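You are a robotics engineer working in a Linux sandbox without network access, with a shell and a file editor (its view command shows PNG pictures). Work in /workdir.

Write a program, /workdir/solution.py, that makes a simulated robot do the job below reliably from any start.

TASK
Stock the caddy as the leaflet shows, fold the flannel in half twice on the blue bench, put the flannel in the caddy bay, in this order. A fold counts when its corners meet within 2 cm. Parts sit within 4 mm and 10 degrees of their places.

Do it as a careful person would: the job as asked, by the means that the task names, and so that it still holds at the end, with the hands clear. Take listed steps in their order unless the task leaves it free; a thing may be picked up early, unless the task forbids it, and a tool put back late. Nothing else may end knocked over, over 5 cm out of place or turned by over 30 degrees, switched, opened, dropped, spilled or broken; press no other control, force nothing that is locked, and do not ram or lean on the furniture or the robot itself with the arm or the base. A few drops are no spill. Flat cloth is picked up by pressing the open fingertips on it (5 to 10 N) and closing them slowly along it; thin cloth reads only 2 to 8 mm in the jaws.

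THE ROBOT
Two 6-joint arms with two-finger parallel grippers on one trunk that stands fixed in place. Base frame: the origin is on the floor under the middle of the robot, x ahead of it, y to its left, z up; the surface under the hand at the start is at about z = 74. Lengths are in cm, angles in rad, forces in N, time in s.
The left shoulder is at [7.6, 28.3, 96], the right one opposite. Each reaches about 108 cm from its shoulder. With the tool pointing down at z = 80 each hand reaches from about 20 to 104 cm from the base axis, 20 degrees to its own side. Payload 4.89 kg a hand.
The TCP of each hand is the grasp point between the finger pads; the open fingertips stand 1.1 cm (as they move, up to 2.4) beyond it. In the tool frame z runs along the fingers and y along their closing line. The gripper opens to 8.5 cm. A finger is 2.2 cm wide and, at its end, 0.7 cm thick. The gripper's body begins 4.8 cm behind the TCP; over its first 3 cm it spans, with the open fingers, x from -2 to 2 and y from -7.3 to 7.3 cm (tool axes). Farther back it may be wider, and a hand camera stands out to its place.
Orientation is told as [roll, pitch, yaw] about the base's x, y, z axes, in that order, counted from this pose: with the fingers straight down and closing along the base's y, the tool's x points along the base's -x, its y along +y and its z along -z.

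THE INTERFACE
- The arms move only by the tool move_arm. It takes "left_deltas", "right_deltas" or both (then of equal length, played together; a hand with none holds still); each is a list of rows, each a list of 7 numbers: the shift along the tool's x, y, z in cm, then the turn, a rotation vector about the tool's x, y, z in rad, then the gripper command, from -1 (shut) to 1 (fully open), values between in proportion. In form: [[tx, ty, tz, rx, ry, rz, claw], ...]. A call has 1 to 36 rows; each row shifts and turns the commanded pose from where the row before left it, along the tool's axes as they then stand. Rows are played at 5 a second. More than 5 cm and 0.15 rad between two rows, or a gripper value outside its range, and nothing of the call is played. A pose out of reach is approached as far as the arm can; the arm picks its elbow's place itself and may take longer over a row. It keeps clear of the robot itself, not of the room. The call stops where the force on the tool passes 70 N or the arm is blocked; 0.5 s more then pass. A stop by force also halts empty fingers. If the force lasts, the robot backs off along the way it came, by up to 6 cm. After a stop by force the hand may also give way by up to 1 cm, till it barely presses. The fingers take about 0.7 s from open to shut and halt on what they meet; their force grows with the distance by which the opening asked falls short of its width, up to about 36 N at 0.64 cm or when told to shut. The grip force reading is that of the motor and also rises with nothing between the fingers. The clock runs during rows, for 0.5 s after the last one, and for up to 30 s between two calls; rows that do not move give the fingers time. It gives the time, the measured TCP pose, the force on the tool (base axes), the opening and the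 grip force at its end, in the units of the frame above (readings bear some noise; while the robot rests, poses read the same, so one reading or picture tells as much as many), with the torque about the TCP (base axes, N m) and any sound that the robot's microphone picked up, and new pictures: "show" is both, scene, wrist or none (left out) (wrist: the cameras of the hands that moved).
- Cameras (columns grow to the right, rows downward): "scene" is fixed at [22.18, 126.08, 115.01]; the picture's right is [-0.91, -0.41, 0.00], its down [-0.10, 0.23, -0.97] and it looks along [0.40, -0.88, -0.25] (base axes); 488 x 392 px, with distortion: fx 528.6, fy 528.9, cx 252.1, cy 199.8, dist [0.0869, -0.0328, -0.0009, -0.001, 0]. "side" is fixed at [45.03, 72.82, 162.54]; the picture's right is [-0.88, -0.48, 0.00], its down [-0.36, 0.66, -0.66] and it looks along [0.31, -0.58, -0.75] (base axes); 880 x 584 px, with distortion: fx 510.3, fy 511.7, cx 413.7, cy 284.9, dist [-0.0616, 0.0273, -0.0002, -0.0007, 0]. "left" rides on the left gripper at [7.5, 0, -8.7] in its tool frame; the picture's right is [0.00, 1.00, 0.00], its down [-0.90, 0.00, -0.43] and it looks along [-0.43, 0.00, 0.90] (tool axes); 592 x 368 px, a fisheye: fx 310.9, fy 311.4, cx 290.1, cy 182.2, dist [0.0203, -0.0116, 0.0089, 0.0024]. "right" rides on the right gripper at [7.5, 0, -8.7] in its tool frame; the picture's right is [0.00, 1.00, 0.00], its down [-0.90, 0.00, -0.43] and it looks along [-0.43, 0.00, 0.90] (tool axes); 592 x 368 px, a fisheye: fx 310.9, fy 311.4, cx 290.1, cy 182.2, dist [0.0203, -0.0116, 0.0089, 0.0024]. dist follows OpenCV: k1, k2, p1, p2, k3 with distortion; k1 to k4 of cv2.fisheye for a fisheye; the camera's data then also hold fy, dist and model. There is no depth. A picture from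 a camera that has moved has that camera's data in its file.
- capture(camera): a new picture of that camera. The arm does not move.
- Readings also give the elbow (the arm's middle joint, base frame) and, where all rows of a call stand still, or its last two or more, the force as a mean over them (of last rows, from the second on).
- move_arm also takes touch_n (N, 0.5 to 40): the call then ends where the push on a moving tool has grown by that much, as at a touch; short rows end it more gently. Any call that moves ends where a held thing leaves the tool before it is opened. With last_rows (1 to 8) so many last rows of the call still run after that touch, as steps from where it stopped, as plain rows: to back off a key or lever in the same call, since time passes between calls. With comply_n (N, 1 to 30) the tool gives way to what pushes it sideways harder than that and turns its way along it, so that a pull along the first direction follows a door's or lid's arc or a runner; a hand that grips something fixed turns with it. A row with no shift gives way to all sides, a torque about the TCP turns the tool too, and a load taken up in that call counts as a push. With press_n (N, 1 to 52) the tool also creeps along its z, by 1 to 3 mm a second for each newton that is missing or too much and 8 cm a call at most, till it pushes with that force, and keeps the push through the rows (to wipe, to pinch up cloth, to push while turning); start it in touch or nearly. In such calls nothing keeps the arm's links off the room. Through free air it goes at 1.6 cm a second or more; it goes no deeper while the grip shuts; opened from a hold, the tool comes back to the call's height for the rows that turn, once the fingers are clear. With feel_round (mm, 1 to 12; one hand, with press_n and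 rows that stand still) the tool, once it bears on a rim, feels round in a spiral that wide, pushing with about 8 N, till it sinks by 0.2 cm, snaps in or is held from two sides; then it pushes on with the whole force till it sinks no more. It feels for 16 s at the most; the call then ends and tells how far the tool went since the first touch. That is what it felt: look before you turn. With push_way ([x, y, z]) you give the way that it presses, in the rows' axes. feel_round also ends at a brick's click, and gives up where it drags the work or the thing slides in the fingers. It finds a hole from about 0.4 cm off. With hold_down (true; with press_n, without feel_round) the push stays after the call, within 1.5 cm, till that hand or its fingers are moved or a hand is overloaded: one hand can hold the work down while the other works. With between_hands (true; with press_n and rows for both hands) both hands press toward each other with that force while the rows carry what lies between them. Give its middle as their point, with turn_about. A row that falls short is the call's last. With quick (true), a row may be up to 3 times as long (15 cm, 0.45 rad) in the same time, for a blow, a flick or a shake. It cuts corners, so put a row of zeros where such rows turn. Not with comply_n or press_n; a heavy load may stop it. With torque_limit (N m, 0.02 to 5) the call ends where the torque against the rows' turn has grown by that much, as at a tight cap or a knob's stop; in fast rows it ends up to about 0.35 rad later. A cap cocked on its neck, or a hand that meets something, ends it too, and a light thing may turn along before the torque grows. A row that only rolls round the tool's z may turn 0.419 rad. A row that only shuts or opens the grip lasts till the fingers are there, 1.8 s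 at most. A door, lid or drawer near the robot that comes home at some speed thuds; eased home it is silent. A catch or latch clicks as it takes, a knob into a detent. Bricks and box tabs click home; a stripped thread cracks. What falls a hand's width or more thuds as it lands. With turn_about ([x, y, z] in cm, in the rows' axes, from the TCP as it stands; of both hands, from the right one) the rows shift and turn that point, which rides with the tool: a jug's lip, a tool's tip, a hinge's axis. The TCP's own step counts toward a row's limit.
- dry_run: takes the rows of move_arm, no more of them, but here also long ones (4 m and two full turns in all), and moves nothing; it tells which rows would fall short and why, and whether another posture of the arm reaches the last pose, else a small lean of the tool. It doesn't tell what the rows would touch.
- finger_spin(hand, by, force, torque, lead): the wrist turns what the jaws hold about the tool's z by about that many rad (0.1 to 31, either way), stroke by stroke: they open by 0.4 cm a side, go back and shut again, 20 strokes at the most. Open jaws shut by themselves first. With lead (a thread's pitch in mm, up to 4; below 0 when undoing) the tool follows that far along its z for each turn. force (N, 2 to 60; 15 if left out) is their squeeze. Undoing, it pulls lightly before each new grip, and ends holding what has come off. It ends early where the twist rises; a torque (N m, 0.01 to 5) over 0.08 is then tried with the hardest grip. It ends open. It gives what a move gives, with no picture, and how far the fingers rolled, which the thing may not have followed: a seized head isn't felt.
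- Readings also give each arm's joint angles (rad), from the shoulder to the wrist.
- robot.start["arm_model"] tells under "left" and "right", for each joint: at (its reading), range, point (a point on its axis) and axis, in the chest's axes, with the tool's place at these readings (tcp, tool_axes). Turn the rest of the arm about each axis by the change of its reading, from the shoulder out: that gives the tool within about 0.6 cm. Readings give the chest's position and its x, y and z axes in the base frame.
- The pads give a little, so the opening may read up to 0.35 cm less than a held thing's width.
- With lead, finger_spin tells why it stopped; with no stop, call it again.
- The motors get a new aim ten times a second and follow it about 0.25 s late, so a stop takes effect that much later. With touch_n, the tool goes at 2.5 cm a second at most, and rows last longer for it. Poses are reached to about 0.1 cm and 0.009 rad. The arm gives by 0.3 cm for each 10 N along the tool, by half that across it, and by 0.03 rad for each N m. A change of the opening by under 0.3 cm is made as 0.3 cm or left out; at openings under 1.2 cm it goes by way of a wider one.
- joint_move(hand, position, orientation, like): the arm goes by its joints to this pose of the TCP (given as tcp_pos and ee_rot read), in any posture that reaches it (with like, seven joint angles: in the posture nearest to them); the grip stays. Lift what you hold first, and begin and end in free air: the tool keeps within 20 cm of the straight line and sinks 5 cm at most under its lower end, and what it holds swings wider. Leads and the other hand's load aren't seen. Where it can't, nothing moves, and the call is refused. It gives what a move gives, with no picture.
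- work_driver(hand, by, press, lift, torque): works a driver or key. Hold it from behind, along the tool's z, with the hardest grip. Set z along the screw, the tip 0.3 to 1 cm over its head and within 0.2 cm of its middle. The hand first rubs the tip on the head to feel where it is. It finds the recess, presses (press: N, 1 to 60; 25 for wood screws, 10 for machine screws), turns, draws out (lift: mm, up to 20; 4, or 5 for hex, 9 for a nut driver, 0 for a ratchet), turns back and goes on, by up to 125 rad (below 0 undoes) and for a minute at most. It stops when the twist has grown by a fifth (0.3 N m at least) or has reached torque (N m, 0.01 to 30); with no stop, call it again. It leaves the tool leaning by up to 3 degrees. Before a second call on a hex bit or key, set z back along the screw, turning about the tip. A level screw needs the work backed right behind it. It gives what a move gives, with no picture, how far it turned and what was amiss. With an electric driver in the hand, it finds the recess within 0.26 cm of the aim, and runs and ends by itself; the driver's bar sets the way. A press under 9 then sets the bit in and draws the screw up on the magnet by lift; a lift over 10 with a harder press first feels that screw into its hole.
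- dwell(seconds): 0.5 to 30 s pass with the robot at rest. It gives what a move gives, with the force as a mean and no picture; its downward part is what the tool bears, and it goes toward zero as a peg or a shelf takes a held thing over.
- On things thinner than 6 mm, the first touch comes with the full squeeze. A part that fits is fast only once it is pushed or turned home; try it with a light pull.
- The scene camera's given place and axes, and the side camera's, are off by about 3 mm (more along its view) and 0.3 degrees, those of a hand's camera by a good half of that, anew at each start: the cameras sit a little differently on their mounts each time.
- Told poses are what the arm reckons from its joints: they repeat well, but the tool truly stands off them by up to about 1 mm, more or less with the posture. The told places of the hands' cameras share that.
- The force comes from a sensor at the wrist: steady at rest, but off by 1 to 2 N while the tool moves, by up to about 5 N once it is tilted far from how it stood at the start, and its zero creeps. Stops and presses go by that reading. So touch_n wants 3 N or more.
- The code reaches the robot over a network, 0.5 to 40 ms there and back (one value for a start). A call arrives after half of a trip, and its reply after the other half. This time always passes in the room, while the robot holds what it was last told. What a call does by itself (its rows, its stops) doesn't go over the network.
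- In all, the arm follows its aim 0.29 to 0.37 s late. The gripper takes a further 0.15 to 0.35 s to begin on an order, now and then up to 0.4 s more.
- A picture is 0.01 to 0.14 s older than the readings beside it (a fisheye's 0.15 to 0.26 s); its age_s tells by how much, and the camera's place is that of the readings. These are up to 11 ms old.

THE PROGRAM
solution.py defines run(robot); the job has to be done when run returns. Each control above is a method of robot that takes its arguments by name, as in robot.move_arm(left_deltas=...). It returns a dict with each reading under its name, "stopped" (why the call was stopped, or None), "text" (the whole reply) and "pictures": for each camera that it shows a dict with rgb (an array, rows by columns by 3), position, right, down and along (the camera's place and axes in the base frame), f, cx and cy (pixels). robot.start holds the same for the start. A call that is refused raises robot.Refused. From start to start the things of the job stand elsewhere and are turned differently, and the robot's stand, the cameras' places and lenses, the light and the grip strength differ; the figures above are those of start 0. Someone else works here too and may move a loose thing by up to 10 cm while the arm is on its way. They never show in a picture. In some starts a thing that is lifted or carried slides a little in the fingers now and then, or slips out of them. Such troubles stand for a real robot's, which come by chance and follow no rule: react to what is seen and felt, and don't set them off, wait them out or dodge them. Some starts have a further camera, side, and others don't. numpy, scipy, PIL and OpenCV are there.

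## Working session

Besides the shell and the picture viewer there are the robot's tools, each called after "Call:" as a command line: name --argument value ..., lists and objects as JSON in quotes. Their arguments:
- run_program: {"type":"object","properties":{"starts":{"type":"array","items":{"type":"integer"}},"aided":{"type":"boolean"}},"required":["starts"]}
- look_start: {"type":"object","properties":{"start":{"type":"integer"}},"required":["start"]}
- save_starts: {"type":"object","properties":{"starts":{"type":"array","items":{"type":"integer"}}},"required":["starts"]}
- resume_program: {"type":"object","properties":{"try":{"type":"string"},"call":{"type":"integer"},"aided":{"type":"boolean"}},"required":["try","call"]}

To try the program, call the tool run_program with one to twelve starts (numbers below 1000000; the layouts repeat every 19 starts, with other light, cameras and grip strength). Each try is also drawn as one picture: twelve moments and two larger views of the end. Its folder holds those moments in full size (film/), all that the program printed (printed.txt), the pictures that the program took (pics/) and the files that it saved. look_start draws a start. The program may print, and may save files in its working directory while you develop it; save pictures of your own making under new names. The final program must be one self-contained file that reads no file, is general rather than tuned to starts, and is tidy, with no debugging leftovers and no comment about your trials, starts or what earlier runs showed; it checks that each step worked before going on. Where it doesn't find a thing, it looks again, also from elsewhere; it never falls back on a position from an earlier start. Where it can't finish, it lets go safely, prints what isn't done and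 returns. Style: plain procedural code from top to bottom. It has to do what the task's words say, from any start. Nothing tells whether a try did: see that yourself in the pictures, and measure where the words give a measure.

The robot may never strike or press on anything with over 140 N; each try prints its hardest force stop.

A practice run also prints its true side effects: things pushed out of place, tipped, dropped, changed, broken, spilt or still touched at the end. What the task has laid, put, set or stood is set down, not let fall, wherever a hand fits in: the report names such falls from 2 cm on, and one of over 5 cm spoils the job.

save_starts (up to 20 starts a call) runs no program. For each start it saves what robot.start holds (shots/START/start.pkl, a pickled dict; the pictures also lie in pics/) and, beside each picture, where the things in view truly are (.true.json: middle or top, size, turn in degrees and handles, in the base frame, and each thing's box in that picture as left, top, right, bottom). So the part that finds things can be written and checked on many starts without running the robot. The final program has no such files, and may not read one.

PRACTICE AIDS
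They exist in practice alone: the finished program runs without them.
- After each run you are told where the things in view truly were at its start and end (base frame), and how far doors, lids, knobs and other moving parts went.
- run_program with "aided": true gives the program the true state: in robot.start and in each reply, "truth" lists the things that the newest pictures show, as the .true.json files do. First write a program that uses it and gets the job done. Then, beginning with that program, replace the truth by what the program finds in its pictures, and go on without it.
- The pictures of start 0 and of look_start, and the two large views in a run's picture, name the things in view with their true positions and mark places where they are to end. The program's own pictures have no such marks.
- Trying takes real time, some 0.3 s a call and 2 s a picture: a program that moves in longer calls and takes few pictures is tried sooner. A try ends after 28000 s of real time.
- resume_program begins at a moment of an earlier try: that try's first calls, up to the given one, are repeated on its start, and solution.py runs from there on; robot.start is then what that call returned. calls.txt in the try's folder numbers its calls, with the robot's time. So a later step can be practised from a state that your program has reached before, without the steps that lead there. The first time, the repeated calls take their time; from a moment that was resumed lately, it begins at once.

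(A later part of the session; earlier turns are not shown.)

```bash
cd /workdir && cat src/a_core.py
```

```text
"""Stock the shoe-shine caddy, spread and fold the flannel, and lay it in the caddy's bay.

Lengths are in cm, angles in rad, all in the base frame. Everything is found with the hand cameras.
"""
import itertools
import math
import time, pickle  #DEV

import cv2
import numpy as np
from scipy import ndimage
from scipy.optimize import least_squares
from scipy.spatial.transform import Rotation

BENCH_Z = 74.0
AHEAD = np.array([1.0, 0.0])
LEFT = np.array([0.0, 1.0])
UP = np.array([0.0, 0.0, 1.0])
DOWN = np.diag([-1.0, 1.0, -1.0])
HANDS = ("left", "right")
OTHER = {"left": "right", "right": "left"}
SIDE = {"left": 1.0, "right": -1.0}
CAMERA_AT = np.array([7.5, 0.0, -8.7])
OPEN = 8.5

state = {}
np.set_printoptions(precision=2, suppress=True, linewidth=200)  #DEV
def log(*a):  #DEV
    if 'logf' in state: print(f"[{state['reply']['time']:.0f}|{state['calls']}|{time.time()-state['t0']:.0f}]", *a, file=state['logf'], flush=True)  #DEV
def ft(tag, snap=False):  #DEV
    if snap:  #DEV
        r = state["robot"].capture(camera="scene"); state["calls"] += 1  #DEV
        if r.get("truth"): state["T"].update({t["name"]: t for t in r["truth"]})  #DEV
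    f = state["T"].get("flannel")  #DEV
    if f and "own_corners" in f: c = np.array(f["own_corners"]); log("FT", tag, c.tolist(), "open", f["lies_open"], "top", f["top_z"], "sides", np.linalg.norm(c - np.roll(c, 1, 0), axis=1).round(1), np.linalg.norm(c[:2] - c[2:], axis=1).round(1)); return c  #DEV


def rel(tag, hands):  #DEV
    c = ft(tag, True)  #DEV
    if c is not None: [log("REL", tag, h, tip_of(h), opening(h)) for h in hands]  #DEV
def keep(tag):  #DEV
    pickle.dump({k: v for k, v in state.items() if k not in ("robot", "logf", "reply", "pose", "t0")}, open(f"s{state['calls']:04d}.pkl", "wb")); log("KEEP", tag, state["calls"])  #DEV
def restore(robot, path):  #DEV
    begin(robot); state.update(pickle.load(open("/workdir/runs/" + path, "rb"))); note(robot.start); state["calls"] -= 1  #DEV
class Trouble(Exception):
    """A step did not work out."""


# ---------------------------------------------------------------- geometry

def unit(v):
    return np.asarray(v, float) / (np.linalg.norm(v) + 1e-12)


def heading(angle):
    return np.array([math.cos(angle), math.sin(angle)])


def bearing(v):
    return math.atan2(v[1], v[0])


def across(v):
    return np.array([-v[1], v[0]])


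def frame(angle):
    """Rows for the way of this angle and the way to its left."""
    return np.array([heading(angle), across(heading(angle))])


def wrap(angle, period=2 * math.pi):
    return (angle + period / 2) % period - period / 2


def at_height(xy, z):
    return np.array([xy[0], xy[1], z], float)


def spin(rotvec):
    return cv2.Rodrigues(np.asarray(rotvec, float))[0]


def angle_between(a, b):
    return Rotation.from_matrix(a.T @ b).magnitude()


def tool_axes(yaw=0.0, lean=(0.0, 0.0)):
    """Fingers down, turned by yaw, then their tips swung toward `lean` by its length."""
    return spin([lean[1], -lean[0], 0.0]) @ spin(yaw * UP) @ DOWN


def yaw_and_lean(axes):
    lean = unit(axes[:2, 2]) * math.acos(np.clip(-axes[2, 2], -1, 1))
    return bearing((spin([-lean[1], lean[0], 0.0]) @ axes @ DOWN)[:, 0]), lean


def tip_length(width):
    """How far the fingertips stand beyond the TCP at this opening."""
    return math.sqrt(5.73 ** 2 - (width / 2 - 0.54) ** 2) - 3.27


def shoulder(hand):
    return np.array([6.0, 42.0 * SIDE[hand], 96.0])


def arm_plane(hand, position, axes):
    """The wrist's place as seen from the shoulder, and the bearing of the upright plane in which the arm swings."""
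    wrist = position - 24.2 * axes[:, 2] - shoulder(hand)
    return wrist, bearing(wrist) + SIDE[hand] * math.asin(13.4 / max(np.hypot(*wrist[:2]), 30.0))


def spare_reach(hand, position, axes):
    """Length left in the arm at this pose; negative where the pose cannot be taken."""
    wrist, plane = arm_plane(hand, position, axes)
    normal = at_height(across(heading(plane)), 0)
    link = np.cross(axes[:, 2], normal)
    if np.hypot(*wrist[:2]) < 30 or np.linalg.norm(link) < 0.35 or abs(yaw_and_lean(axes)[0] - plane) > 2.8:
        return -1.0
    return 81.7 - np.linalg.norm(wrist - (wrist @ normal) * normal - 10.0 * unit(link))


def arm_balls(hand, position, axes):
    """Rows of (x, y, z, radius) that cover the end of the forearm, the wrist, the gripper and, in the last six, the fingers."""
    wrist, plane = arm_plane(hand, position, axes)
    normal = at_height(across(heading(plane)), 0)
    link = unit(np.cross(axes[:, 2], normal))
    knee = wrist - 10.0 * link
    forearm = knee + SIDE[hand] * 13.4 * normal
    rods = [(wrist, knee - 4.0 * link, 4.5), (knee, forearm, 5.0), (forearm, 0.7 * forearm + 5.0 * UP, 4.5)]
    rods = [(start + shoulder(hand), end + shoulder(hand), radius) for start, end, radius in rods]
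    rods += [(position + axes @ start, position + axes @ end, radius) for start, end, radius in (
        ((0, -5.0, -4.5), (0, 5.0, -4.5), 2.3), ((0, 0, -8), (0, 0, -28), 4.2), ((4, 0, -12), CAMERA_AT, 2.5),
        ((-4.5, 0, -10.5), (-4.5, 0, -13), 2.2), ((0, -2.5, 0), (0, 2.5, 0), 2.0))]
    return np.vstack([np.c_[np.linspace(start, end, 6), np.full(6, radius)] for start, end, radius in rods])


def gap_between(first, second):
    """The least distance between two sets of balls."""
    return (np.linalg.norm(first[:, None, :3] - second[:, :3], axis=-1) - first[:, None, 3] - second[:, 3]).min()


def outward(hand, xy):
    return unit(np.asarray(xy)[:2] - shoulder(hand)[:2])


# ---------------------------------------------------------------- moving the arms

def note(reply):
    state["reply"] = reply
    state["calls"] += 1  #DEV
    if reply.get("truth"): state["T"].update({t["name"]: t for t in reply["truth"]})  #DEV
    for hand in HANDS:
        axes = Rotation.from_euler("xyz", reply[hand + "_ee_rot"]).as_matrix() @ DOWN
        state["pose"][hand] = (np.array(reply[hand + "_tcp_pos"], float), axes)
    return reply


def begin(robot):
    state.update(robot=robot, pose={}, lost=dict.fromkeys(HANDS, False), mount={hand: np.zeros(6) for hand in HANDS})
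    state.update(calls=-1, T={}, t0=time.time(), logf=open("log.txt", "w"), shots=0)  #DEV
    note(robot.start)
    state["asked"] = {hand: min(opening(hand), OPEN) for hand in HANDS}


def place_of(hand):
    return state["pose"][hand][0]


def axes_of(hand):
    return state["pose"][hand][1]


def yaw_of(hand):
    return yaw_and_lean(axes_of(hand))[0]


def opening(hand):
    return state["reply"][hand + "_width"]


def play(tracks, **options):
    """Plays lists of (position, axes, opening), one entry a row. Tells whether nothing stopped them."""
    count = max(len(track) for track in tracks.values())
    tracks = {hand: track + track[-1:] * (count - len(track)) for hand, track in tracks.items()}
    before = dict(state["pose"])
    for first in range(0, count, 36):
        deltas = {}
        for hand, track in tracks.items():
            rows = []
            for position, axes, width in track[first:first + 36]:
                last_position, last_axes = before[hand]
                turn = Rotation.from_matrix(last_axes.T @ axes).as_rotvec()
                row = [*last_axes.T @ (position - last_position), *turn, np.clip(2 * width / OPEN - 1, -1, 1)]
                rows.append([float(value) for value in row])
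                before[hand] = (position, axes)
                state["asked"][hand] = width
                state["lost"][hand] &= bool(width == 0)
            deltas[hand + "_deltas"] = rows
        reply = note(state["robot"].move_arm(**deltas, show="none", **options))
        for h in tracks: log("   mv", h, place_of(h), "err", place_of(h) - before[h][0], f"{angle_between(axes_of(h), before[h][1]):.3f}", "ypl", np.r_[yaw_and_lean(axes_of(h))], "F", reply[h + "_contact_force"], "M", np.round(100 * axes_of(h).T @ reply[h + "_moment"], 1), "w", opening(h), reply[h + "_grip_force"], (reply["stopped"] or "")[:110], options or "", [v for k, v in reply.items() if "sound" in k or "heard" in k] or "")  #DEV
        for hand in tracks:
            state["lost"][hand] |= f"({hand} hand): the held thing left" in (reply["stopped"] or "")
        if not reply["stopped"] and max(np.linalg.norm(place_of(hand) - before[hand][0]) for hand in tracks) > 1.5: log("TEXT", reply["text"][520:1000].replace("\n", " "))  #DEV
        if reply["stopped"] or max(np.linalg.norm(place_of(hand) - before[hand][0]) for hand in tracks) > 2.0:
            return False
    return True


def travel(ways, step=4.0, rest=0, **options):
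    """Takes the hands together through lists of (position, axes, opening); None keeps a value."""
    now = {hand: (*state["pose"][hand], state["asked"][hand]) for hand in ways}
    tracks = {hand: [] for hand in ways}
    for index in range(max(len(way) for way in ways.values())):
        goals, count = {}, 1
        for hand, way in ways.items():
            wish = (*way[min(index, len(way) - 1)], None, None, None)
            goals[hand] = [old if new is None else new for old, new in zip(now[hand], wish)]
            turn = np.r_[yaw_and_lean(goals[hand][1])] - np.r_[yaw_and_lean(now[hand][1])]
            count = max(count, math.ceil(np.linalg.norm(goals[hand][0] - now[hand][0]) / step),
                        math.ceil((abs(turn[0]) + np.linalg.norm(turn[1:])) / 0.14))
        for hand in ways:
            start, end = (np.r_[(pose[0], *yaw_and_lean(pose[1]))] for pose in (now[hand], goals[hand]))
            for mix in np.linspace(start, end, count + 1)[1:]:
                tracks[hand].append((mix[:3], tool_axes(mix[3], mix[4:]), goals[hand][2]))
        now = goals
    return play({hand: track + track[-1:] * rest for hand, track in tracks.items()}, **options)


def move(hand, position=None, axes=None, width=None, **options):
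    return travel({hand: [(position, axes, width)]}, **options)


def settle(hand, position, axes):
    """Trims away what is left of the pose error."""
    for _ in range(4):
        tip_error = place_of(hand) - position + 5 * (axes_of(hand) - axes)[:, 2]
        if np.linalg.norm(tip_error) < 0.04 and angle_between(axes_of(hand), axes) < 0.006:
            break
        move(hand, position, axes, rest=1)


def route(hand, position, axes, height, width=None):
    """Way points that go up to `height`, across and down again."""
    start = place_of(hand)
    way = [(at_height(start, height),)] if start[2] < height - 0.5 else []
    way.append((at_height(position, max(height, position[2])), axes, width))
    return way + ([(position,)] if position[2] < height else [])


def park(*hands):
    rests = {hand: np.array([46.0, 50.0 * SIDE[hand], 104.0]) for hand in hands}
    ways = {hand: route(hand, rest, tool_axes(), BENCH_Z + 14) for hand, rest in rests.items() if np.linalg.norm(place_of(hand) - rest) > 1}
    if ways:
        travel(ways, step=4.8)


# ---------------------------------------------------------------- pictures

def mounted(view, mount):
    """The camera's place and axes, corrected for how it sits on the hand."""
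    position, axes = view["told"]
    return {**view, "position": position + axes @ mount[:3], "axes": axes @ spin(mount[3:])}


def project(view, points):
    local = (np.asarray(points, float) - view["position"]) @ view["axes"]
    radius = np.hypot(local[..., 0], local[..., 1]) + 1e-9
    angle = np.arctan2(radius, local[..., 2])
    bent = angle * np.polyval([*view["dist"][::-1], 1.0], angle ** 2)
    return view["centre"] + view["focal"] * local[..., :2] * (bent / radius)[..., None]


def rays(view, pixels):
    flat = (np.asarray(pixels, float) - view["centre"]) / view["focal"]
    bent = np.linalg.norm(flat, axis=-1) + 1e-9
    angle = bent
    for _ in range(5):
        angle = bent / np.polyval([*view["dist"][::-1], 1.0], angle ** 2)
    local = np.concatenate([flat * (np.sin(angle) / bent)[..., None], np.cos(angle)[..., None]], -1)
    return local @ view["axes"].T


def on_level(view, pixels, z):
    ray = rays(view, pixels)
    return view["position"] + ray * ((z - view["position"][2]) / np.minimum(ray[..., 2], -1e-3))[..., None]


def sample(image, pixels, outside=0.0):
    return ndimage.map_coordinates(np.asarray(image, np.float32), [pixels[..., 1], pixels[..., 0]], order=1, cval=outside)


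def box_points(xs, ys, zs):
    return np.array([[x, y, z] for x in xs for y in ys for z in zs], float)


def hull_mask(view, clouds, margin=0):
    mask = np.zeros(view["rgb"].shape[:2], np.uint8)
    for cloud in clouds:
        cv2.fillConvexPoly(mask, cv2.convexHull(np.round(project(view, cloud)).astype(np.int32)), 1)
    return cv2.dilate(mask, disc(margin)) > 0


def disc(radius):
    return cv2.getStructuringElement(cv2.MORPH_ELLIPSE, (2 * int(radius) + 1,) * 2)


def finger_clouds(position, axes, width):
    """Convex point sets that cover the fingers and their links."""
    half, tip, clouds = width / 2, tip_length(width), []
    for side in (-1, 1):
        end = box_points((-1.1, 1.1), (side * half, side * (half + 0.75)), (tip,))
        root = box_points((-1.1, 1.1), (side * half, side * (half + 1.3)), (tip - 3.8,))
        knuckle = box_points((-1.9, 1.9), (side * (half + 0.1), side * (half + 3.3)), (tip - 3.9,))
        base = box_points((-2.0, 2.0), (side * 0.5, side * 7.0), (-4.8, -7.0))
        clouds += [np.vstack([end, root]), np.vstack([knuckle, base])]
    return [position + cloud @ axes.T for cloud in clouds]


def make_view(picture, hand, pose, width):
    """A picture with its camera, and with its colours taken relative to the bench's blue."""
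    axes = np.array([picture["right"], picture["down"], picture["along"]], float).T
    view = mounted({"rgb": np.asarray(picture["rgb"]), "told": (np.array(picture["position"], float), axes),
                    "centre": np.array([picture["cx"], picture["cy"]]), "dist": list(picture["dist"]),
                    "focal": np.array([picture["f"], picture["fy"]]), "pose": pose}, state["mount"][hand])
    colour = cv2.GaussianBlur(view["rgb"].astype(np.float32), (0, 0), 0.8) + 1
    blue = (colour[..., 2] > 1.3 * colour[..., 0]) & (colour[..., 2] > 1.1 * colour[..., 1]) & (colour[..., 2] > 40)
    if blue.mean() > 0.04 or ("blue", hand) not in state:
        state["blue", hand] = np.median(colour[blue], 0) if blue.any() else np.array([70.0, 87.0, 107.0])
    colour /= state["blue", hand]
    logs = np.log(colour)
    view.update(colour=colour, red=logs[..., 0] - logs[..., 1], blue=logs[..., 2] - logs[..., 1], light=logs[..., 1])
    view["seen"] = ~hull_mask(view, finger_clouds(*pose, width), 7)
    view["bench"] = (np.abs(view["red"] - view["blue"]) < 0.2) & (np.abs(view["blue"]) < 0.14) & view["seen"]
    return view


def look(hand):
    reply = state["robot"].capture(camera=hand)
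    picture = reply["pictures"][hand]
    state["calls"] += 1; state["shots"] += 1  #DEV
    if reply.get("truth"): state["T"].update({t["name"]: t for t in reply["truth"]})  #DEV
    pickle.dump((picture, hand, state["pose"][hand], opening(hand), state["mount"][hand], reply.get("truth")), open(f"v{state['calls']:04d}.pkl", "wb"))  #DEV
    log("   look", hand)  #DEV
    return make_view(picture, hand, state["pose"][hand], opening(hand))


def camera_pose(camera, yaw=0.0, lean=(0.0, 0.0)):
    axes = tool_axes(yaw, lean)
    return np.asarray(camera, float) - axes @ CAMERA_AT, axes


# ---------------------------------------------------------------- maps of the bench

CELL = 0.25
MAP_ORIGIN = np.array([40.0, -80.0])
MAP_XY = MAP_ORIGIN + CELL * np.stack(np.mgrid[:380, :640], -1)


def to_map(view, image, z=BENCH_Z):
    points = np.concatenate([MAP_XY, np.full(MAP_XY.shape[:2] + (1,), z)], -1)
    return sample(image, project(view, points))


def map_value(grid, xy, outside=0.0):
    return sample(grid, ((np.asarray(xy)[..., :2] - MAP_ORIGIN) / CELL)[..., ::-1], outside)


def largest(mask):
    labels, count = ndimage.label(mask)
    return labels == 1 + np.argmax(np.bincount(labels.ravel())[1:]) if count else np.zeros_like(mask, bool)


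def filled_hull(mask):
    hull = np.zeros(mask.shape, np.uint8)
    if mask.any():
        cv2.fillConvexPoly(hull, cv2.convexHull(np.argwhere(mask)[:, ::-1].astype(np.int32)), 1)
    return hull > 0


def bare_bench(views):
    """Map of where some picture shows the bare blue top."""
    bare = np.any([to_map(view, view["bench"]) > 0.5 for view in views], 0).astype(np.uint8)
    return cv2.morphologyEx(cv2.morphologyEx(bare, cv2.MORPH_CLOSE, disc(1)), cv2.MORPH_OPEN, disc(2)) > 0


def depth_inside(mask):
    return ndimage.distance_transform_edt(mask) * CELL


def note_things(free):
    """Keeps maps of how far each place is from what takes up the bench's top, and from its edge."""
    taken = cv2.morphologyEx((state["top"] & ~free).astype(np.uint8), cv2.MORPH_OPEN, disc(5)) > 0
    taken |= caddy_map(0.0) | block_map()
    state["room"] = depth_inside(~taken) - depth_inside(taken)
    state["inside"] = depth_inside(state["top"]) - depth_inside(~state["top"])


def overlap(balls, height):
    """How deep these balls reach into the bench, or into things of this height on it."""
    low = balls[:, 2] - balls[:, 3] - BENCH_Z
    things = np.minimum(balls[:, 3] - map_value(state["room"], balls, 9.0), height - low)
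    bench = np.minimum(balls[:, 3] + map_value(state["inside"], balls, -9.0), -low)
    return max(things.max(), bench.max(), 0.0)
```

```bash
cd /workdir && cat src/e_flannel.py src/f_handle.py
```

```text
# ---------------------------------------------------------------- seeing the flannel

SHORT_SIDE, LONG_SIDE = 29.1, 33.1
STRIDE = 0.1
INSET = 4.0


def flannel_mask(view):
    """The flannel's pixels beside the caddy and the block, whose wood looks like the flannel's sheen."""
    warm = view["colour"][..., 0] - view["colour"][..., 2]
    level = np.maximum(cv2.dilate(warm, disc(4)), 0.5 * np.exp(view["light"]))
    solid = (warm > 0.45 * level) | (view["red"] - view["blue"] > 0.9)
    orange = cv2.morphologyEx(coloured(view, "flannel").astype(np.uint8), cv2.MORPH_OPEN, disc(2)) > 0
    block = clouds_of("block", state["block"]["middle"], state["block"]["axes"])
    wood = hull_mask(view, caddy_clouds() + block, 2) | ((view["red"] < 0.45) & (view["light"] > 0.1))
    pale = cv2.morphologyEx(((view["red"] > 0.46) & (view["blue"] < -0.25) & ~wood).astype(np.uint8), cv2.MORPH_OPEN, disc(2))
    labels, count = ndimage.label(solid & (cv2.dilate(pale | orange, disc(5)) > 0) & view["seen"] & ~wood)
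    votes = np.bincount(labels[orange & (view["red"] > 0.62)], minlength=count + 1) * (np.arange(count + 1) > 0)
    return ndimage.binary_fill_holes(labels == votes.argmax()) & (votes.max() > 60)


def flannel_outline(views):
    """Evenly spaced points round the flannel, anticlockwise, and whether bare bench is seen beside each."""
    masks = [flannel_mask(view) for view in views]
    spots = np.vstack([on_level(view, np.argwhere(mask)[::9, ::-1], BENCH_Z) for view, mask in zip(views, masks)])
    if len(spots) < 30:
        raise Trouble("the flannel is not in sight")
    origin = np.median(spots, 0) - [35.0, 35.0, -0.1]
    cells = origin + STRIDE * np.stack([*np.mgrid[:700, :700], np.zeros((700, 700))], -1)
    cloth, bare = False, False
    for view, mask in zip(views, masks):
        pixels = project(view, cells)
        share = sample(cv2.GaussianBlur(mask.astype(np.float32), (0, 0), 0.7), pixels)
        blue = cv2.dilate(((view["red"] - view["blue"] < 0.25) & (view["light"] > -0.9) & view["seen"]).astype(np.uint8), disc(3))
        clear = cv2.erode(view["seen"].astype(np.uint8), disc(4), borderValue=0)
        cloth, bare = cloth | (share > 0.5), bare | ((share <= 0.5) & (sample(blue & clear, pixels) > 0.5))
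    sheet = largest((cv2.morphologyEx(cloth.astype(np.uint8), cv2.MORPH_CLOSE, disc(10)) > 0) & ~bare).astype(np.uint8)
    if sheet.sum() * STRIDE ** 2 < 10:
        raise Trouble("the flannel is not in sight")
    border = max(cv2.findContours(sheet, cv2.RETR_EXTERNAL, cv2.CHAIN_APPROX_NONE)[0], key=len)[:, 0]
    if cv2.contourArea(border, True) > 0:
        border = border[::-1]
    real = sample(cv2.dilate(bare.astype(np.uint8), disc(2)), border)
    points = origin[:2] + STRIDE * ndimage.gaussian_filter1d(border[:, ::-1].astype(float), 1.5, axis=0, mode="wrap")
    run = np.r_[0, np.cumsum(np.linalg.norm(np.diff(points, axis=0), axis=1))]
    even = np.arange(0, run[-1], STRIDE)
    return np.stack([np.interp(even, run, axis) for axis in points.T], 1), np.interp(even, run, real) > 0.99


def fit_line(points):
    """A point on the line, its direction from the first point to the last, and the scatter about it."""
    middle = points.mean(0)
    _, sizes, directions = np.linalg.svd(points - middle, full_matrices=False)
    return middle, directions[0] * np.sign(directions[0] @ (points[-1] - points[0])), sizes[1] / math.sqrt(len(points))


def straight_run(points, real, index, way, skip):
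    """The line that the outline follows from `skip` points past the index on, and for how long."""
    cells = (index + way * np.arange(skip, 300)) % len(points)
    line, length = fit_line(points[cells[:20]]), 20
    for end in range(25, len(cells), 5):
        longer = fit_line(points[cells[:end]])
        stray = abs((points[cells[end]] - longer[0]) @ across(longer[1]))
        if longer[2] > 0.06 + 0.0012 * end or stray > 0.25 + 0.003 * end or not real[cells[end]]:
            break
        line, length = longer if end <= 70 else line, end
    return (*line, (skip + length) * STRIDE, real[cells[:20]].mean())


def corner_at(points, real, index, skip):
    """The corner that two straight runs make round this point, or None."""
    first, out, rough, length, seen = straight_run(points, real, index, 1, skip)
    second, home, other_rough, other_length, other_seen = straight_run(points, real, index, -1, skip)
    angle = wrap(bearing(home) - bearing(out))
    if not 0.6 < angle < 2.3 or min(seen, other_seen) < 0.7 or not real[index]:
        return None
    apex = first + out * np.linalg.solve(np.array([out, -home]).T, second - first)[0]
    inward = unit(out + home)
    blunt = ((points[(index + np.arange(-20, 21)) % len(points)] - apex) @ inward).min()
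    score = (0.1 * min(length, 8) + 0.1 * min(other_length, 8) - 2.0 * abs(angle - math.pi / 2)
             - 0.6 * abs(blunt - 0.25) - 3.0 * (rough + other_rough) - 0.01 * (skip - 8))
    return {"apex": apex, "tip": apex + (blunt - 0.2) * inward, "inward": inward, "arms": (out, home),
            "lengths": (length, other_length), "angle": angle, "blunt": blunt, "score": score}


def find_corners(points, real):
    """Places where the outline looks like a corner of the sheet, the likeliest first."""
    back, ahead = points - np.roll(points, 25, 0), np.roll(points, -25, 0) - points
    turn = wrap(np.arctan2(ahead[:, 1], ahead[:, 0]) - np.arctan2(back[:, 1], back[:, 0]))
    corners = []
    for index in np.nonzero((turn == ndimage.maximum_filter1d(turn, 41, mode="wrap")) & (turn > 0.7))[0]:
        fits = [corner for corner in (corner_at(points, real, index, skip) for skip in (8, 22)) if corner]
        corners += sorted(fits, key=lambda corner: -corner["score"])[:1]
    return sorted(corners, key=lambda corner: -corner["score"])


def inward_ways(points):
    """The way into the cloth at each point of the outline."""
    along = np.roll(points, -10, 0) - np.roll(points, 10, 0)
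    return along[:, ::-1] * [-1, 1] / (np.linalg.norm(along, axis=1, keepdims=True) + 1e-9)


def find_edges(points, real):
    """Edges of the sheet that the outline follows from a corner on.

    Each has a spot (xy, way inward) beside the corner and one as far along as it shows, and how far these are from the corners.
    """
    inward = inward_ways(points)
    corners = [corner for corner in find_corners(points, real) if corner["score"] > -0.4 and abs(corner["angle"] - math.pi / 2) < 0.4]
    edges = []
    for corner, index in ((corner, index) for corner in corners for index in (0, 1)):
        arm = corner["arms"][index]
        normal = across(arm) * (1 - 2 * index)
        run, off = (points - corner["apex"]) @ arm, (points - corner["apex"]) @ normal
        follows = real & (np.abs(off) < 0.7 + 0.08 * run) & (inward @ normal > 0.85) & (run < LONG_SIDE + 1)
        steady = ndimage.uniform_filter1d(follows.astype(float), 25, mode="wrap") > 0.9
        if not (steady & (np.abs(run - INSET) < 1.0)).any():
            continue
        covered = np.histogram(run[follows], np.arange(0.0, LONG_SIDE + 2))[0] > 4
        shown = max((np.arange(1, len(covered) + 1) * covered)[np.cumsum(covered) > 0.75 * np.arange(len(covered))], default=0)
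        gaps = [(other, other["apex"] - corner["apex"]) for other in corners]
        ends = [other for other, gap in gaps if SHORT_SIDE - 2.5 < np.linalg.norm(gap) < min(LONG_SIDE + 1, shown + INSET)
                and min(unit(gap) @ arm, -unit(gap) @ other["arms"][1 - index]) > 0.97]
        aims = [corner["apex"] + INSET * arm, corner["apex"] + min(shown - 1.3, max(SHORT_SIDE - INSET, shown - INSET + 0.5)) * arm]
        if ends:
            aims[1] = ends[0]["apex"] + INSET * ends[0]["arms"][1 - index]
        picks = [np.argmin(np.linalg.norm(points - aim, axis=1) + 100 * ~steady) for aim in aims]
        insets = [np.linalg.norm(points[pick] - end["apex"]) for pick, end in zip(picks, [corner] + ends)]
        whole = len(insets) == 2 and max(insets) < INSET + 1.5
        edges.append({"spots": [(points[pick], unit(inward[pick] + normal)) for pick in picks], "insets": insets, "whole": whole,
                      "span": np.linalg.norm(points[picks[0]] - points[picks[1]]),
                      "score": min(end["score"] for end in [corner] + (ends[:1] if whole else []))})
    return edges


def note_room(views):
    """Maps the things on the bench other than the flannel."""
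    cloth = np.any([to_map(view, flannel_mask(view)) > 0.5 for view in views], 0)
    free = bare_bench(views) | (cv2.dilate(cloth.astype(np.uint8), disc(2)) > 0)
    sightings = np.sum([to_map(view, cv2.erode(view["seen"].astype(np.uint8), disc(3), borderValue=0)) > 0.5 for view in views], 0)
    state["free"] = free | (state.get("free", sightings == 0) & (sightings < 2))
    note_things(state["free"])


def find_flannel():
    views = survey()
    note_room(views)
    state["flannel"] = flannel_outline(views)[0].mean(0)


def find_front():
    """Looks down on the bench's near edge. Keeps a point on it and the angle from there onto the bench."""
    x = MAP_XY[state["top"]][:, 0].min() + 4.0
    travel({hand: route(hand, *camera_pose([x, 16.0 * SIDE[hand], BENCH_Z + 36.0], 0.0, -0.25 * AHEAD), BENCH_Z + 16, OPEN) for hand in HANDS},
           step=4.8, rest=2)
    points = np.zeros((0, 2))
    for view in map(look, HANDS):
        blue, other = (to_map(view, mask) > 0.5 for mask in (view["bench"], view["seen"] & ~view["bench"] & ~flannel_mask(view)))
        step = blue[4:] & blue[2:-2] & other[1:-3] & other[:-4] & (np.abs(state["inside"][2:-2]) < 2.5)
        points = np.vstack([points, MAP_XY[2:-2][step] - CELL / 2 * AHEAD])
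    points = points[(np.abs(points[:, 1]) < 40) & (points[:, 0] < x + 1)]
    if len(points) < 80:
        raise Trouble("the bench's near edge is not in sight")
    offset, slope = least_squares(lambda line: line[0] + line[1] * points[:, 1] - points[:, 0], [np.median(points[:, 0]), 0.0],
                                  loss="cauchy", f_scale=0.2).x
    state["front"] = offset * AHEAD, -math.atan(slope)
    log("front", len(points), state["front"])  #DEV


def overhang(xy):
    """How far this place is beyond the bench's near edge."""
    point, angle = state["front"]
    return (point - xy) @ heading(angle)


def watching_pose(hand, xy, distance):
    """A pose that has this place in the middle of the picture's free part."""
    for lean in np.arange(0.0, 1.0, 0.05):
        axes = tool_axes(0.0, lean * outward(hand, xy))
        position = at_height(xy, BENCH_Z) - distance * axes @ unit([-0.3, 0.0, 1.0]) - axes @ CAMERA_AT
        if spare_reach(hand, position, axes) > 1.5:
            return position, axes
    raise Trouble("a place on the bench is out of reach")


def overview():
    """The flannel's outline as both hands see it from above."""
    for _ in range(3):
        xy = state["flannel"]
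        goals = {hand: watching_pose(hand, [xy[0], np.clip(xy[1] + 11 * SIDE[hand], *sorted((-10 * SIDE[hand], 50 * SIDE[hand])))], 45.0)
                 for hand in HANDS}
        travel({hand: [(*goals[hand], OPEN)] for hand in HANDS}, step=4.8, rest=2)
        views = [look(hand) for hand in HANDS]
        try:
            points, real = flannel_outline(views)
        except Trouble:
            views = survey()
            points, real = flannel_outline(views)
        state["flannel"] = (points.min(0) + points.max(0)) / 2
        if np.linalg.norm(state["flannel"] - xy) < 7:
            break
    note_room(views)
    ft("overview")  #DEV
    return points, real
# ---------------------------------------------------------------- handling the flannel

TIP = 2.4
NIP = 3.6
LIP = 0.75
LAYER = 0.11


def tip_of(hand):
    return place_of(hand) + TIP * axes_of(hand)[:, 2]


def holds(hand):
    return state["asked"][hand] == 0 and opening(hand) > 0.045 and not state["lost"][hand]


def standing(xy, height, yaw, lean):
    axes = tool_axes(yaw, lean)
    return at_height(xy, BENCH_Z + height) - TIP * axes[:, 2], axes


def tip_pose(hand, xy, height, yaw, tilt):
    """The pose that has the fingertips there, tilted as asked, and leaning outward no more than the arm needs; or None."""
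    away = outward(hand, xy)
    plane = bearing(away) + 0.17 * SIDE[hand]
    yaw = min(max(yaw, plane - 2.55, -3.0), plane + 2.55, 3.0)
    for lean in np.arange(0.0, 1.4, 0.03):
        if lean and np.linalg.norm(tilt + lean * away) > max(min(0.62 + 0.03 * height, 1.1), np.linalg.norm(tilt)):
            break
        pose = standing(xy, height, yaw, tilt + lean * away)
        if spare_reach(hand, *pose) > 1.5:
            return pose
    return None


def tip_poses(points, slack=20):
    """Poses for (xy, height, yaw, tilt) of one hand or both.

    Two hands lean apart as far as they must to keep clear. What is out of reach is drawn nearer as a whole, by `slack` at most.
    """
    middle = np.mean([point[0][:2] for point in points.values()], 0)
    for short in range(slack + 1):
        for apart in np.arange(0.0, 0.65, 0.05):
            poses = {hand: tip_pose(hand, xy[:2] - short * unit(middle), height, yaw, tilt + apart * unit(middle - xy[:2]))
                     for hand, (xy, height, yaw, tilt) in points.items()}
            if not all(poses.values()):
                break
            if len(poses) == 1 or gap_between(*(arm_balls(hand, *pose) for hand, pose in poses.items())) > 1.5:
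                if short: log("SHORT", short, points)  #DEV
                return poses
    raise Trouble("the hands cannot reach that far")


def guide(ways, **options):
    """Takes the fingertips through lists of (xy, height over the bench, yaw, tilt)."""
    stages = [tip_poses(dict(zip(ways, points))) for points in zip(*ways.values())]
    return travel({hand: [stage[hand] for stage in stages] for hand in ways}, **options)


def carry(ways, step=2.5, rest=1):
    """Guides the fingertips, and checks that the flannel came along."""
    arrived = guide(ways, step=step, rest=rest)
    if not all(holds(hand) for hand in ways):
        raise Trouble("the flannel slipped out of the fingers")
    if not arrived:
        raise Trouble("an arm was stopped while it carried the flannel")


def pinch_choices(hand, xy, inward, yaw_wish, turns):
    """(cost, pose) for the ways to stand both fingertips round this place, closing along `inward` but for a turn."""
    choices = []
    for turn in turns:
        for flip in (-math.pi / 2, math.pi / 2):
            yaw = wrap(bearing(inward) + flip + turn)
            for lean in np.arange(-0.56, 0.57, 0.07):
                position, axes = standing(xy, 0.0, yaw, lean * heading(yaw) + LAYER / NIP * inward)
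                if abs(yaw) < 2.9 and abs(yaw - yaw_wish) < 3.7 and spare_reach(hand, position + 3 * UP, axes) > 0.7:
                    choices.append((abs(turn) + abs(lean) + 2 * lean ** 2 + 0.1 * abs(yaw - yaw_wish), (position, axes)))
    return sorted(choices, key=lambda choice: choice[0])


def plan_pinch(spots, yaw_wishes, turns):
    """The cheapest way to pinch the flannel's edge at (xy, way inward) with one hand or both, as (cost, poses).

    One fingertip comes down on the bench just outside the edge, the other on the cloth.
    """
    tips = np.array([xy - LIP * inward for xy, inward in spots.values()])
    room = np.minimum(map_value(state["room"], tips), 3.0 * map_value(state["inside"], tips))
    crowding = 0.4 * np.maximum(5.0 - room, 0).sum() if room.min() > 1.2 else math.inf
    choices = {hand: pinch_choices(hand, xy + (NIP / 2 - LIP) * inward, inward, yaw_wishes[hand], turns)[:40]
               for hand, (xy, inward) in spots.items()}
    if len(spots) == 1:
        return next(((cost + crowding, {hand: pose}) for hand in spots for cost, pose in choices[hand]), (math.inf, None))
    left, right = ([(cost, pose, arm_balls(hand, *pose)) for cost, pose in choices[hand]] for hand in HANDS)
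    for first, second in sorted(((first, second) for first in left for second in right), key=lambda pair: pair[0][0] + pair[1][0]):
        if gap_between(first[2], second[2]) > 1.5:
            return first[0] + second[0] + crowding, {"left": first[1], "right": second[1]}
    return math.inf, None


def pinch(poses, width, press):
    """Presses the open fingertips on the cloth and closes them slowly. Gives the hands that caught none of it."""
    for hand, (position, axes) in poses.items():
        move(hand, position - 0.6 * UP, axes, step=0.3, touch_n=3.0)
    hs = {h: round(place_of(h)[2] - poses[h][0][2], 2) for h in poses}  #DEV
    widths = [width, width, *np.arange(width, 0.8, -0.35), 0.0, 0.0]
    play({hand: [(*state["pose"][hand], opened) for opened in widths] for hand in poses}, press_n=press)
    for h in poses: log("PINCH", h, tip_of(h)[:2], width, "h", hs[h], "w", opening(h), state["reply"][h + "_grip_force"], "ypl", np.r_[yaw_and_lean(axes_of(h))])  #DEV
    return [hand for hand in poses if not holds(hand)]


def come_over(poses, width, height):
    """Brings the open hands, each from its own side, to `height` above these poses."""
    aside = 7.0 * (len(poses) - 1) * np.array([0, 1, 0])
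    first = tip_poses({hand: (position + TIP * axes[:, 2] + SIDE[hand] * aside, height + 7.0, *yaw_and_lean(axes))
                       for hand, (position, axes) in poses.items()})
    if not travel({hand: [(*first[hand], width), (position + height * UP, axes)] for hand, (position, axes) in poses.items()}, step=3.5, rest=2):
        raise Trouble("an arm was stopped on its way to the flannel")


def edge_shift(hand, xy, inward):
    """Looks how far inward of this place the flannel's edge really is."""
    points, real = flannel_outline([look(hand)])
    depth, aside = (points - xy) @ inward, (points - xy) @ across(inward)
    near = real & (np.abs(depth) < 2.0) & (np.abs(aside) < 1.2)
    if near.sum() < 8:
        raise Trouble("the flannel is not where it was")
    log("edge shift", hand, depth[near].min().round(2), np.median(depth[near]).round(2))  #DEV
    return np.percentile(depth[near], 20)


def take(spots, poses):
    """Pinches the flannel's edge with each of these hands, a second time harder where the first catches nothing."""
    if poses is None:
        raise Trouble("the flannel is out of reach")
    state.update({("inward", hand): bearing(inward) for hand, (_, inward) in spots.items()})
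    come_over(poses, NIP, 6.5)
    poses = {hand: (position + at_height(edge_shift(hand, *spots[hand]) * spots[hand][1], 0.0), axes) for hand, (position, axes) in poses.items()}
    travel({hand: [(position + 2.5 * UP,)] for hand, (position, _) in poses.items()}, step=1.5)
    missed = pinch(poses, NIP, 7.0)
    if missed:
        travel({hand: [(place_of(hand) + 1.5 * UP,), (None, None, NIP + 1.0)] for hand in missed}, step=1.5, rest=2)
        missed = pinch({hand: poses[hand] for hand in missed}, NIP + 1.0, 10.0)
    if missed:
        raise Trouble("the fingers did not catch the flannel")


def withdraw(*hands):
    """Draws the fingers back along their length, then up and apart."""
    travel({hand: [(place_of(hand) - 3.0 * axes_of(hand)[:, 2] + UP,)] for hand in hands}, step=1.8)
    aside = 6.0 * (len(hands) - 1)
    guide({hand: [(tip_of(hand)[:2] + aside * SIDE[hand] * LEFT, 13.0, yaw_of(hand), 0.0)] for hand in hands}, step=2.5)


def release(*hands):
    travel({hand: [(None, None, 1.4), (place_of(hand) + 0.4 * UP, None, 2.8)] for hand in hands}, rest=3)
    withdraw(*hands)


def strip(way, runs, half_widths):
    """Points that cover a shape which lies along `way` and has these half widths."""
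    return np.array([run * way + side * across(way) for run in np.linspace(runs[0], runs[-1], 2 + int((runs[-1] - runs[0]) / 2))
                     for side in np.linspace(-1, 1, 11) * np.interp(run, runs, half_widths)])


def hold_of(hands, xy, angle):
    """How the hands hold an edge whose middle is at xy and whose cloth lies toward `angle`: (offset aside, yaw against it)."""
    return {hand: ((tip_of(hand)[:2] - xy) @ across(heading(angle)), yaw_of(hand) - angle) for hand in hands}


def held_at(hold, xy, height, angle, tilt):
    """Where the fingertips are with the held edge's middle at xy, the cloth toward `angle` and the tips tilted that way."""
    return {hand: (xy + aside * across(heading(angle)), height, angle + yaw, tilt * heading(angle)) for hand, (aside, yaw) in hold.items()}


def strain(hold, stages):
    """How far the hands must lean from the tilt asked, and how near they come to things, at the worst of these stages."""
    worst = 0.0
    for stage in stages:
        points = held_at(hold, *stage)
        try:
            poses = tip_poses(points, slack=0)
        except Trouble:
            return math.inf
        for hand, pose in poses.items():
            lean = np.linalg.norm(yaw_and_lean(pose[1])[1] - points[hand][3])
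            worst = max(worst, lean / (1.0 + 0.1 * stage[1]) + 0.5 * overlap(arm_balls(hand, *pose), 3.0))
    return worst


def swing(hold, stages, **options):
    """Carries the held edge through stages of (xy of its middle, height, angle of the way into the cloth, tilt)."""
    points = [held_at(hold, *stage) for stage in stages]
    carry({hand: [point[hand] for point in points] for hand in hold}, **options)
    state.update({("inward", hand): stages[-1][2] for hand in hold})


def hang(hold, start, angle, goal, new_angle, height):
    """Peels the flannel off the bench by the held edge until it hangs free, turns it and brings it to `goal`."""
    toward = unit(state["flannel"] - start)
    peeled = start + 6.6 * toward
    stages = [(start + 1.5 * toward, 5.0, angle, 0.0), (peeled, 22.0, angle, 0.0)]
    stages += [(peeled + share * (goal - peeled), height + 2.0, angle + share * (new_angle - angle), 0.0) for share in (0.25, 0.5, 0.75, 1.0)]
    swing(hold, stages + [(goal, height, new_angle, 0.0)], rest=4)
    ft("hang", True)  #DEV


def best_place(options, shape, stages, margin):
    """Where to lay down what hangs from the hands: near the bench's middle, `margin` clear of things and within easy reach.

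    The options are (merit, hold, angle now, angle in which the cloth is to trail), the shape is a strip's runs, half widths and
    offset to the first hand's side, and the stages are (run, height, tilt). Gives the hands' end and the best option.
    """
    places = MAP_XY[::4, ::4].reshape(-1, 2)
    places = places[map_value(state["inside"], places, -9.0) > 0]
    home = state["front"][0] + 15.0 * AHEAD
    plans = [(-math.inf, None, None)]
    for option in options:
        merit, hold, _, angle = option
        way = heading(angle)
        footprint = strip(way, *shape[:2]) + shape[2] * np.sign(next(iter(hold.values()))[0]) * across(way)
        room = map_value(state["room"], places[:, None] + footprint, 9.0).min(1)
        inside = map_value(state["inside"], places[:, None] + footprint, -9.0).min(1)
        scores = merit + np.minimum(room, margin) + 2 * np.minimum(inside, 2.0) - 0.1 * np.linalg.norm(places + footprint.mean(0) - home, axis=1)
        for _ in range(25):
            score, end = scores.max(), places[scores.argmax()]
            if score < max(plan[0] for plan in plans):
                break
            plans.append((score - 4.0 * strain(hold, [(end + run * way, height, angle, tilt) for run, height, tilt in stages]), end, option))
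            plans[-1] += (room[scores.argmax()], inside[scores.argmax()], (score - plans[-1][0]) / 4)  #DEV
            scores[np.linalg.norm(places - end, axis=1) < 3.0] = -math.inf
    plan = max(plans, key=lambda plan: plan[0])
    if plan[1] is None:
        raise Trouble("there is no place in reach to lay the flannel")
    log("place", plan[1], "angle %.2f room %.1f inside %.1f strain %.2f" % (plan[2][3], *plan[3:]), len(plans)); plan = plan[:3]  #DEV
    return plan[1:]


def lay_down(start, options, shape, margin, tilt):
    """Hangs the flannel from the hands and drags it down onto the bench at the best place. Gives the way that it trails."""
    free = shape[0][-1]
    stages = [(free + 5.5, free + 5.0, 0.0), (0.55 * free + 4.0, 0.55 * free, tilt / 3), (3.0, 2.2, tilt), (0.0, 1.2, tilt)]
    end, (_, hold, angle, new_angle) = best_place(options, shape, stages, margin)
    way = heading(new_angle)
    hang(hold, start, angle, end + stages[0][0] * way, new_angle, free + 3.0)
    state["flannel"] = end + free / 2 * way
    swing(hold, [(end + run * way, height, new_angle, tilt) for run, height, tilt in stages[1:]], step=0.8 + free / 22)
    return way
```

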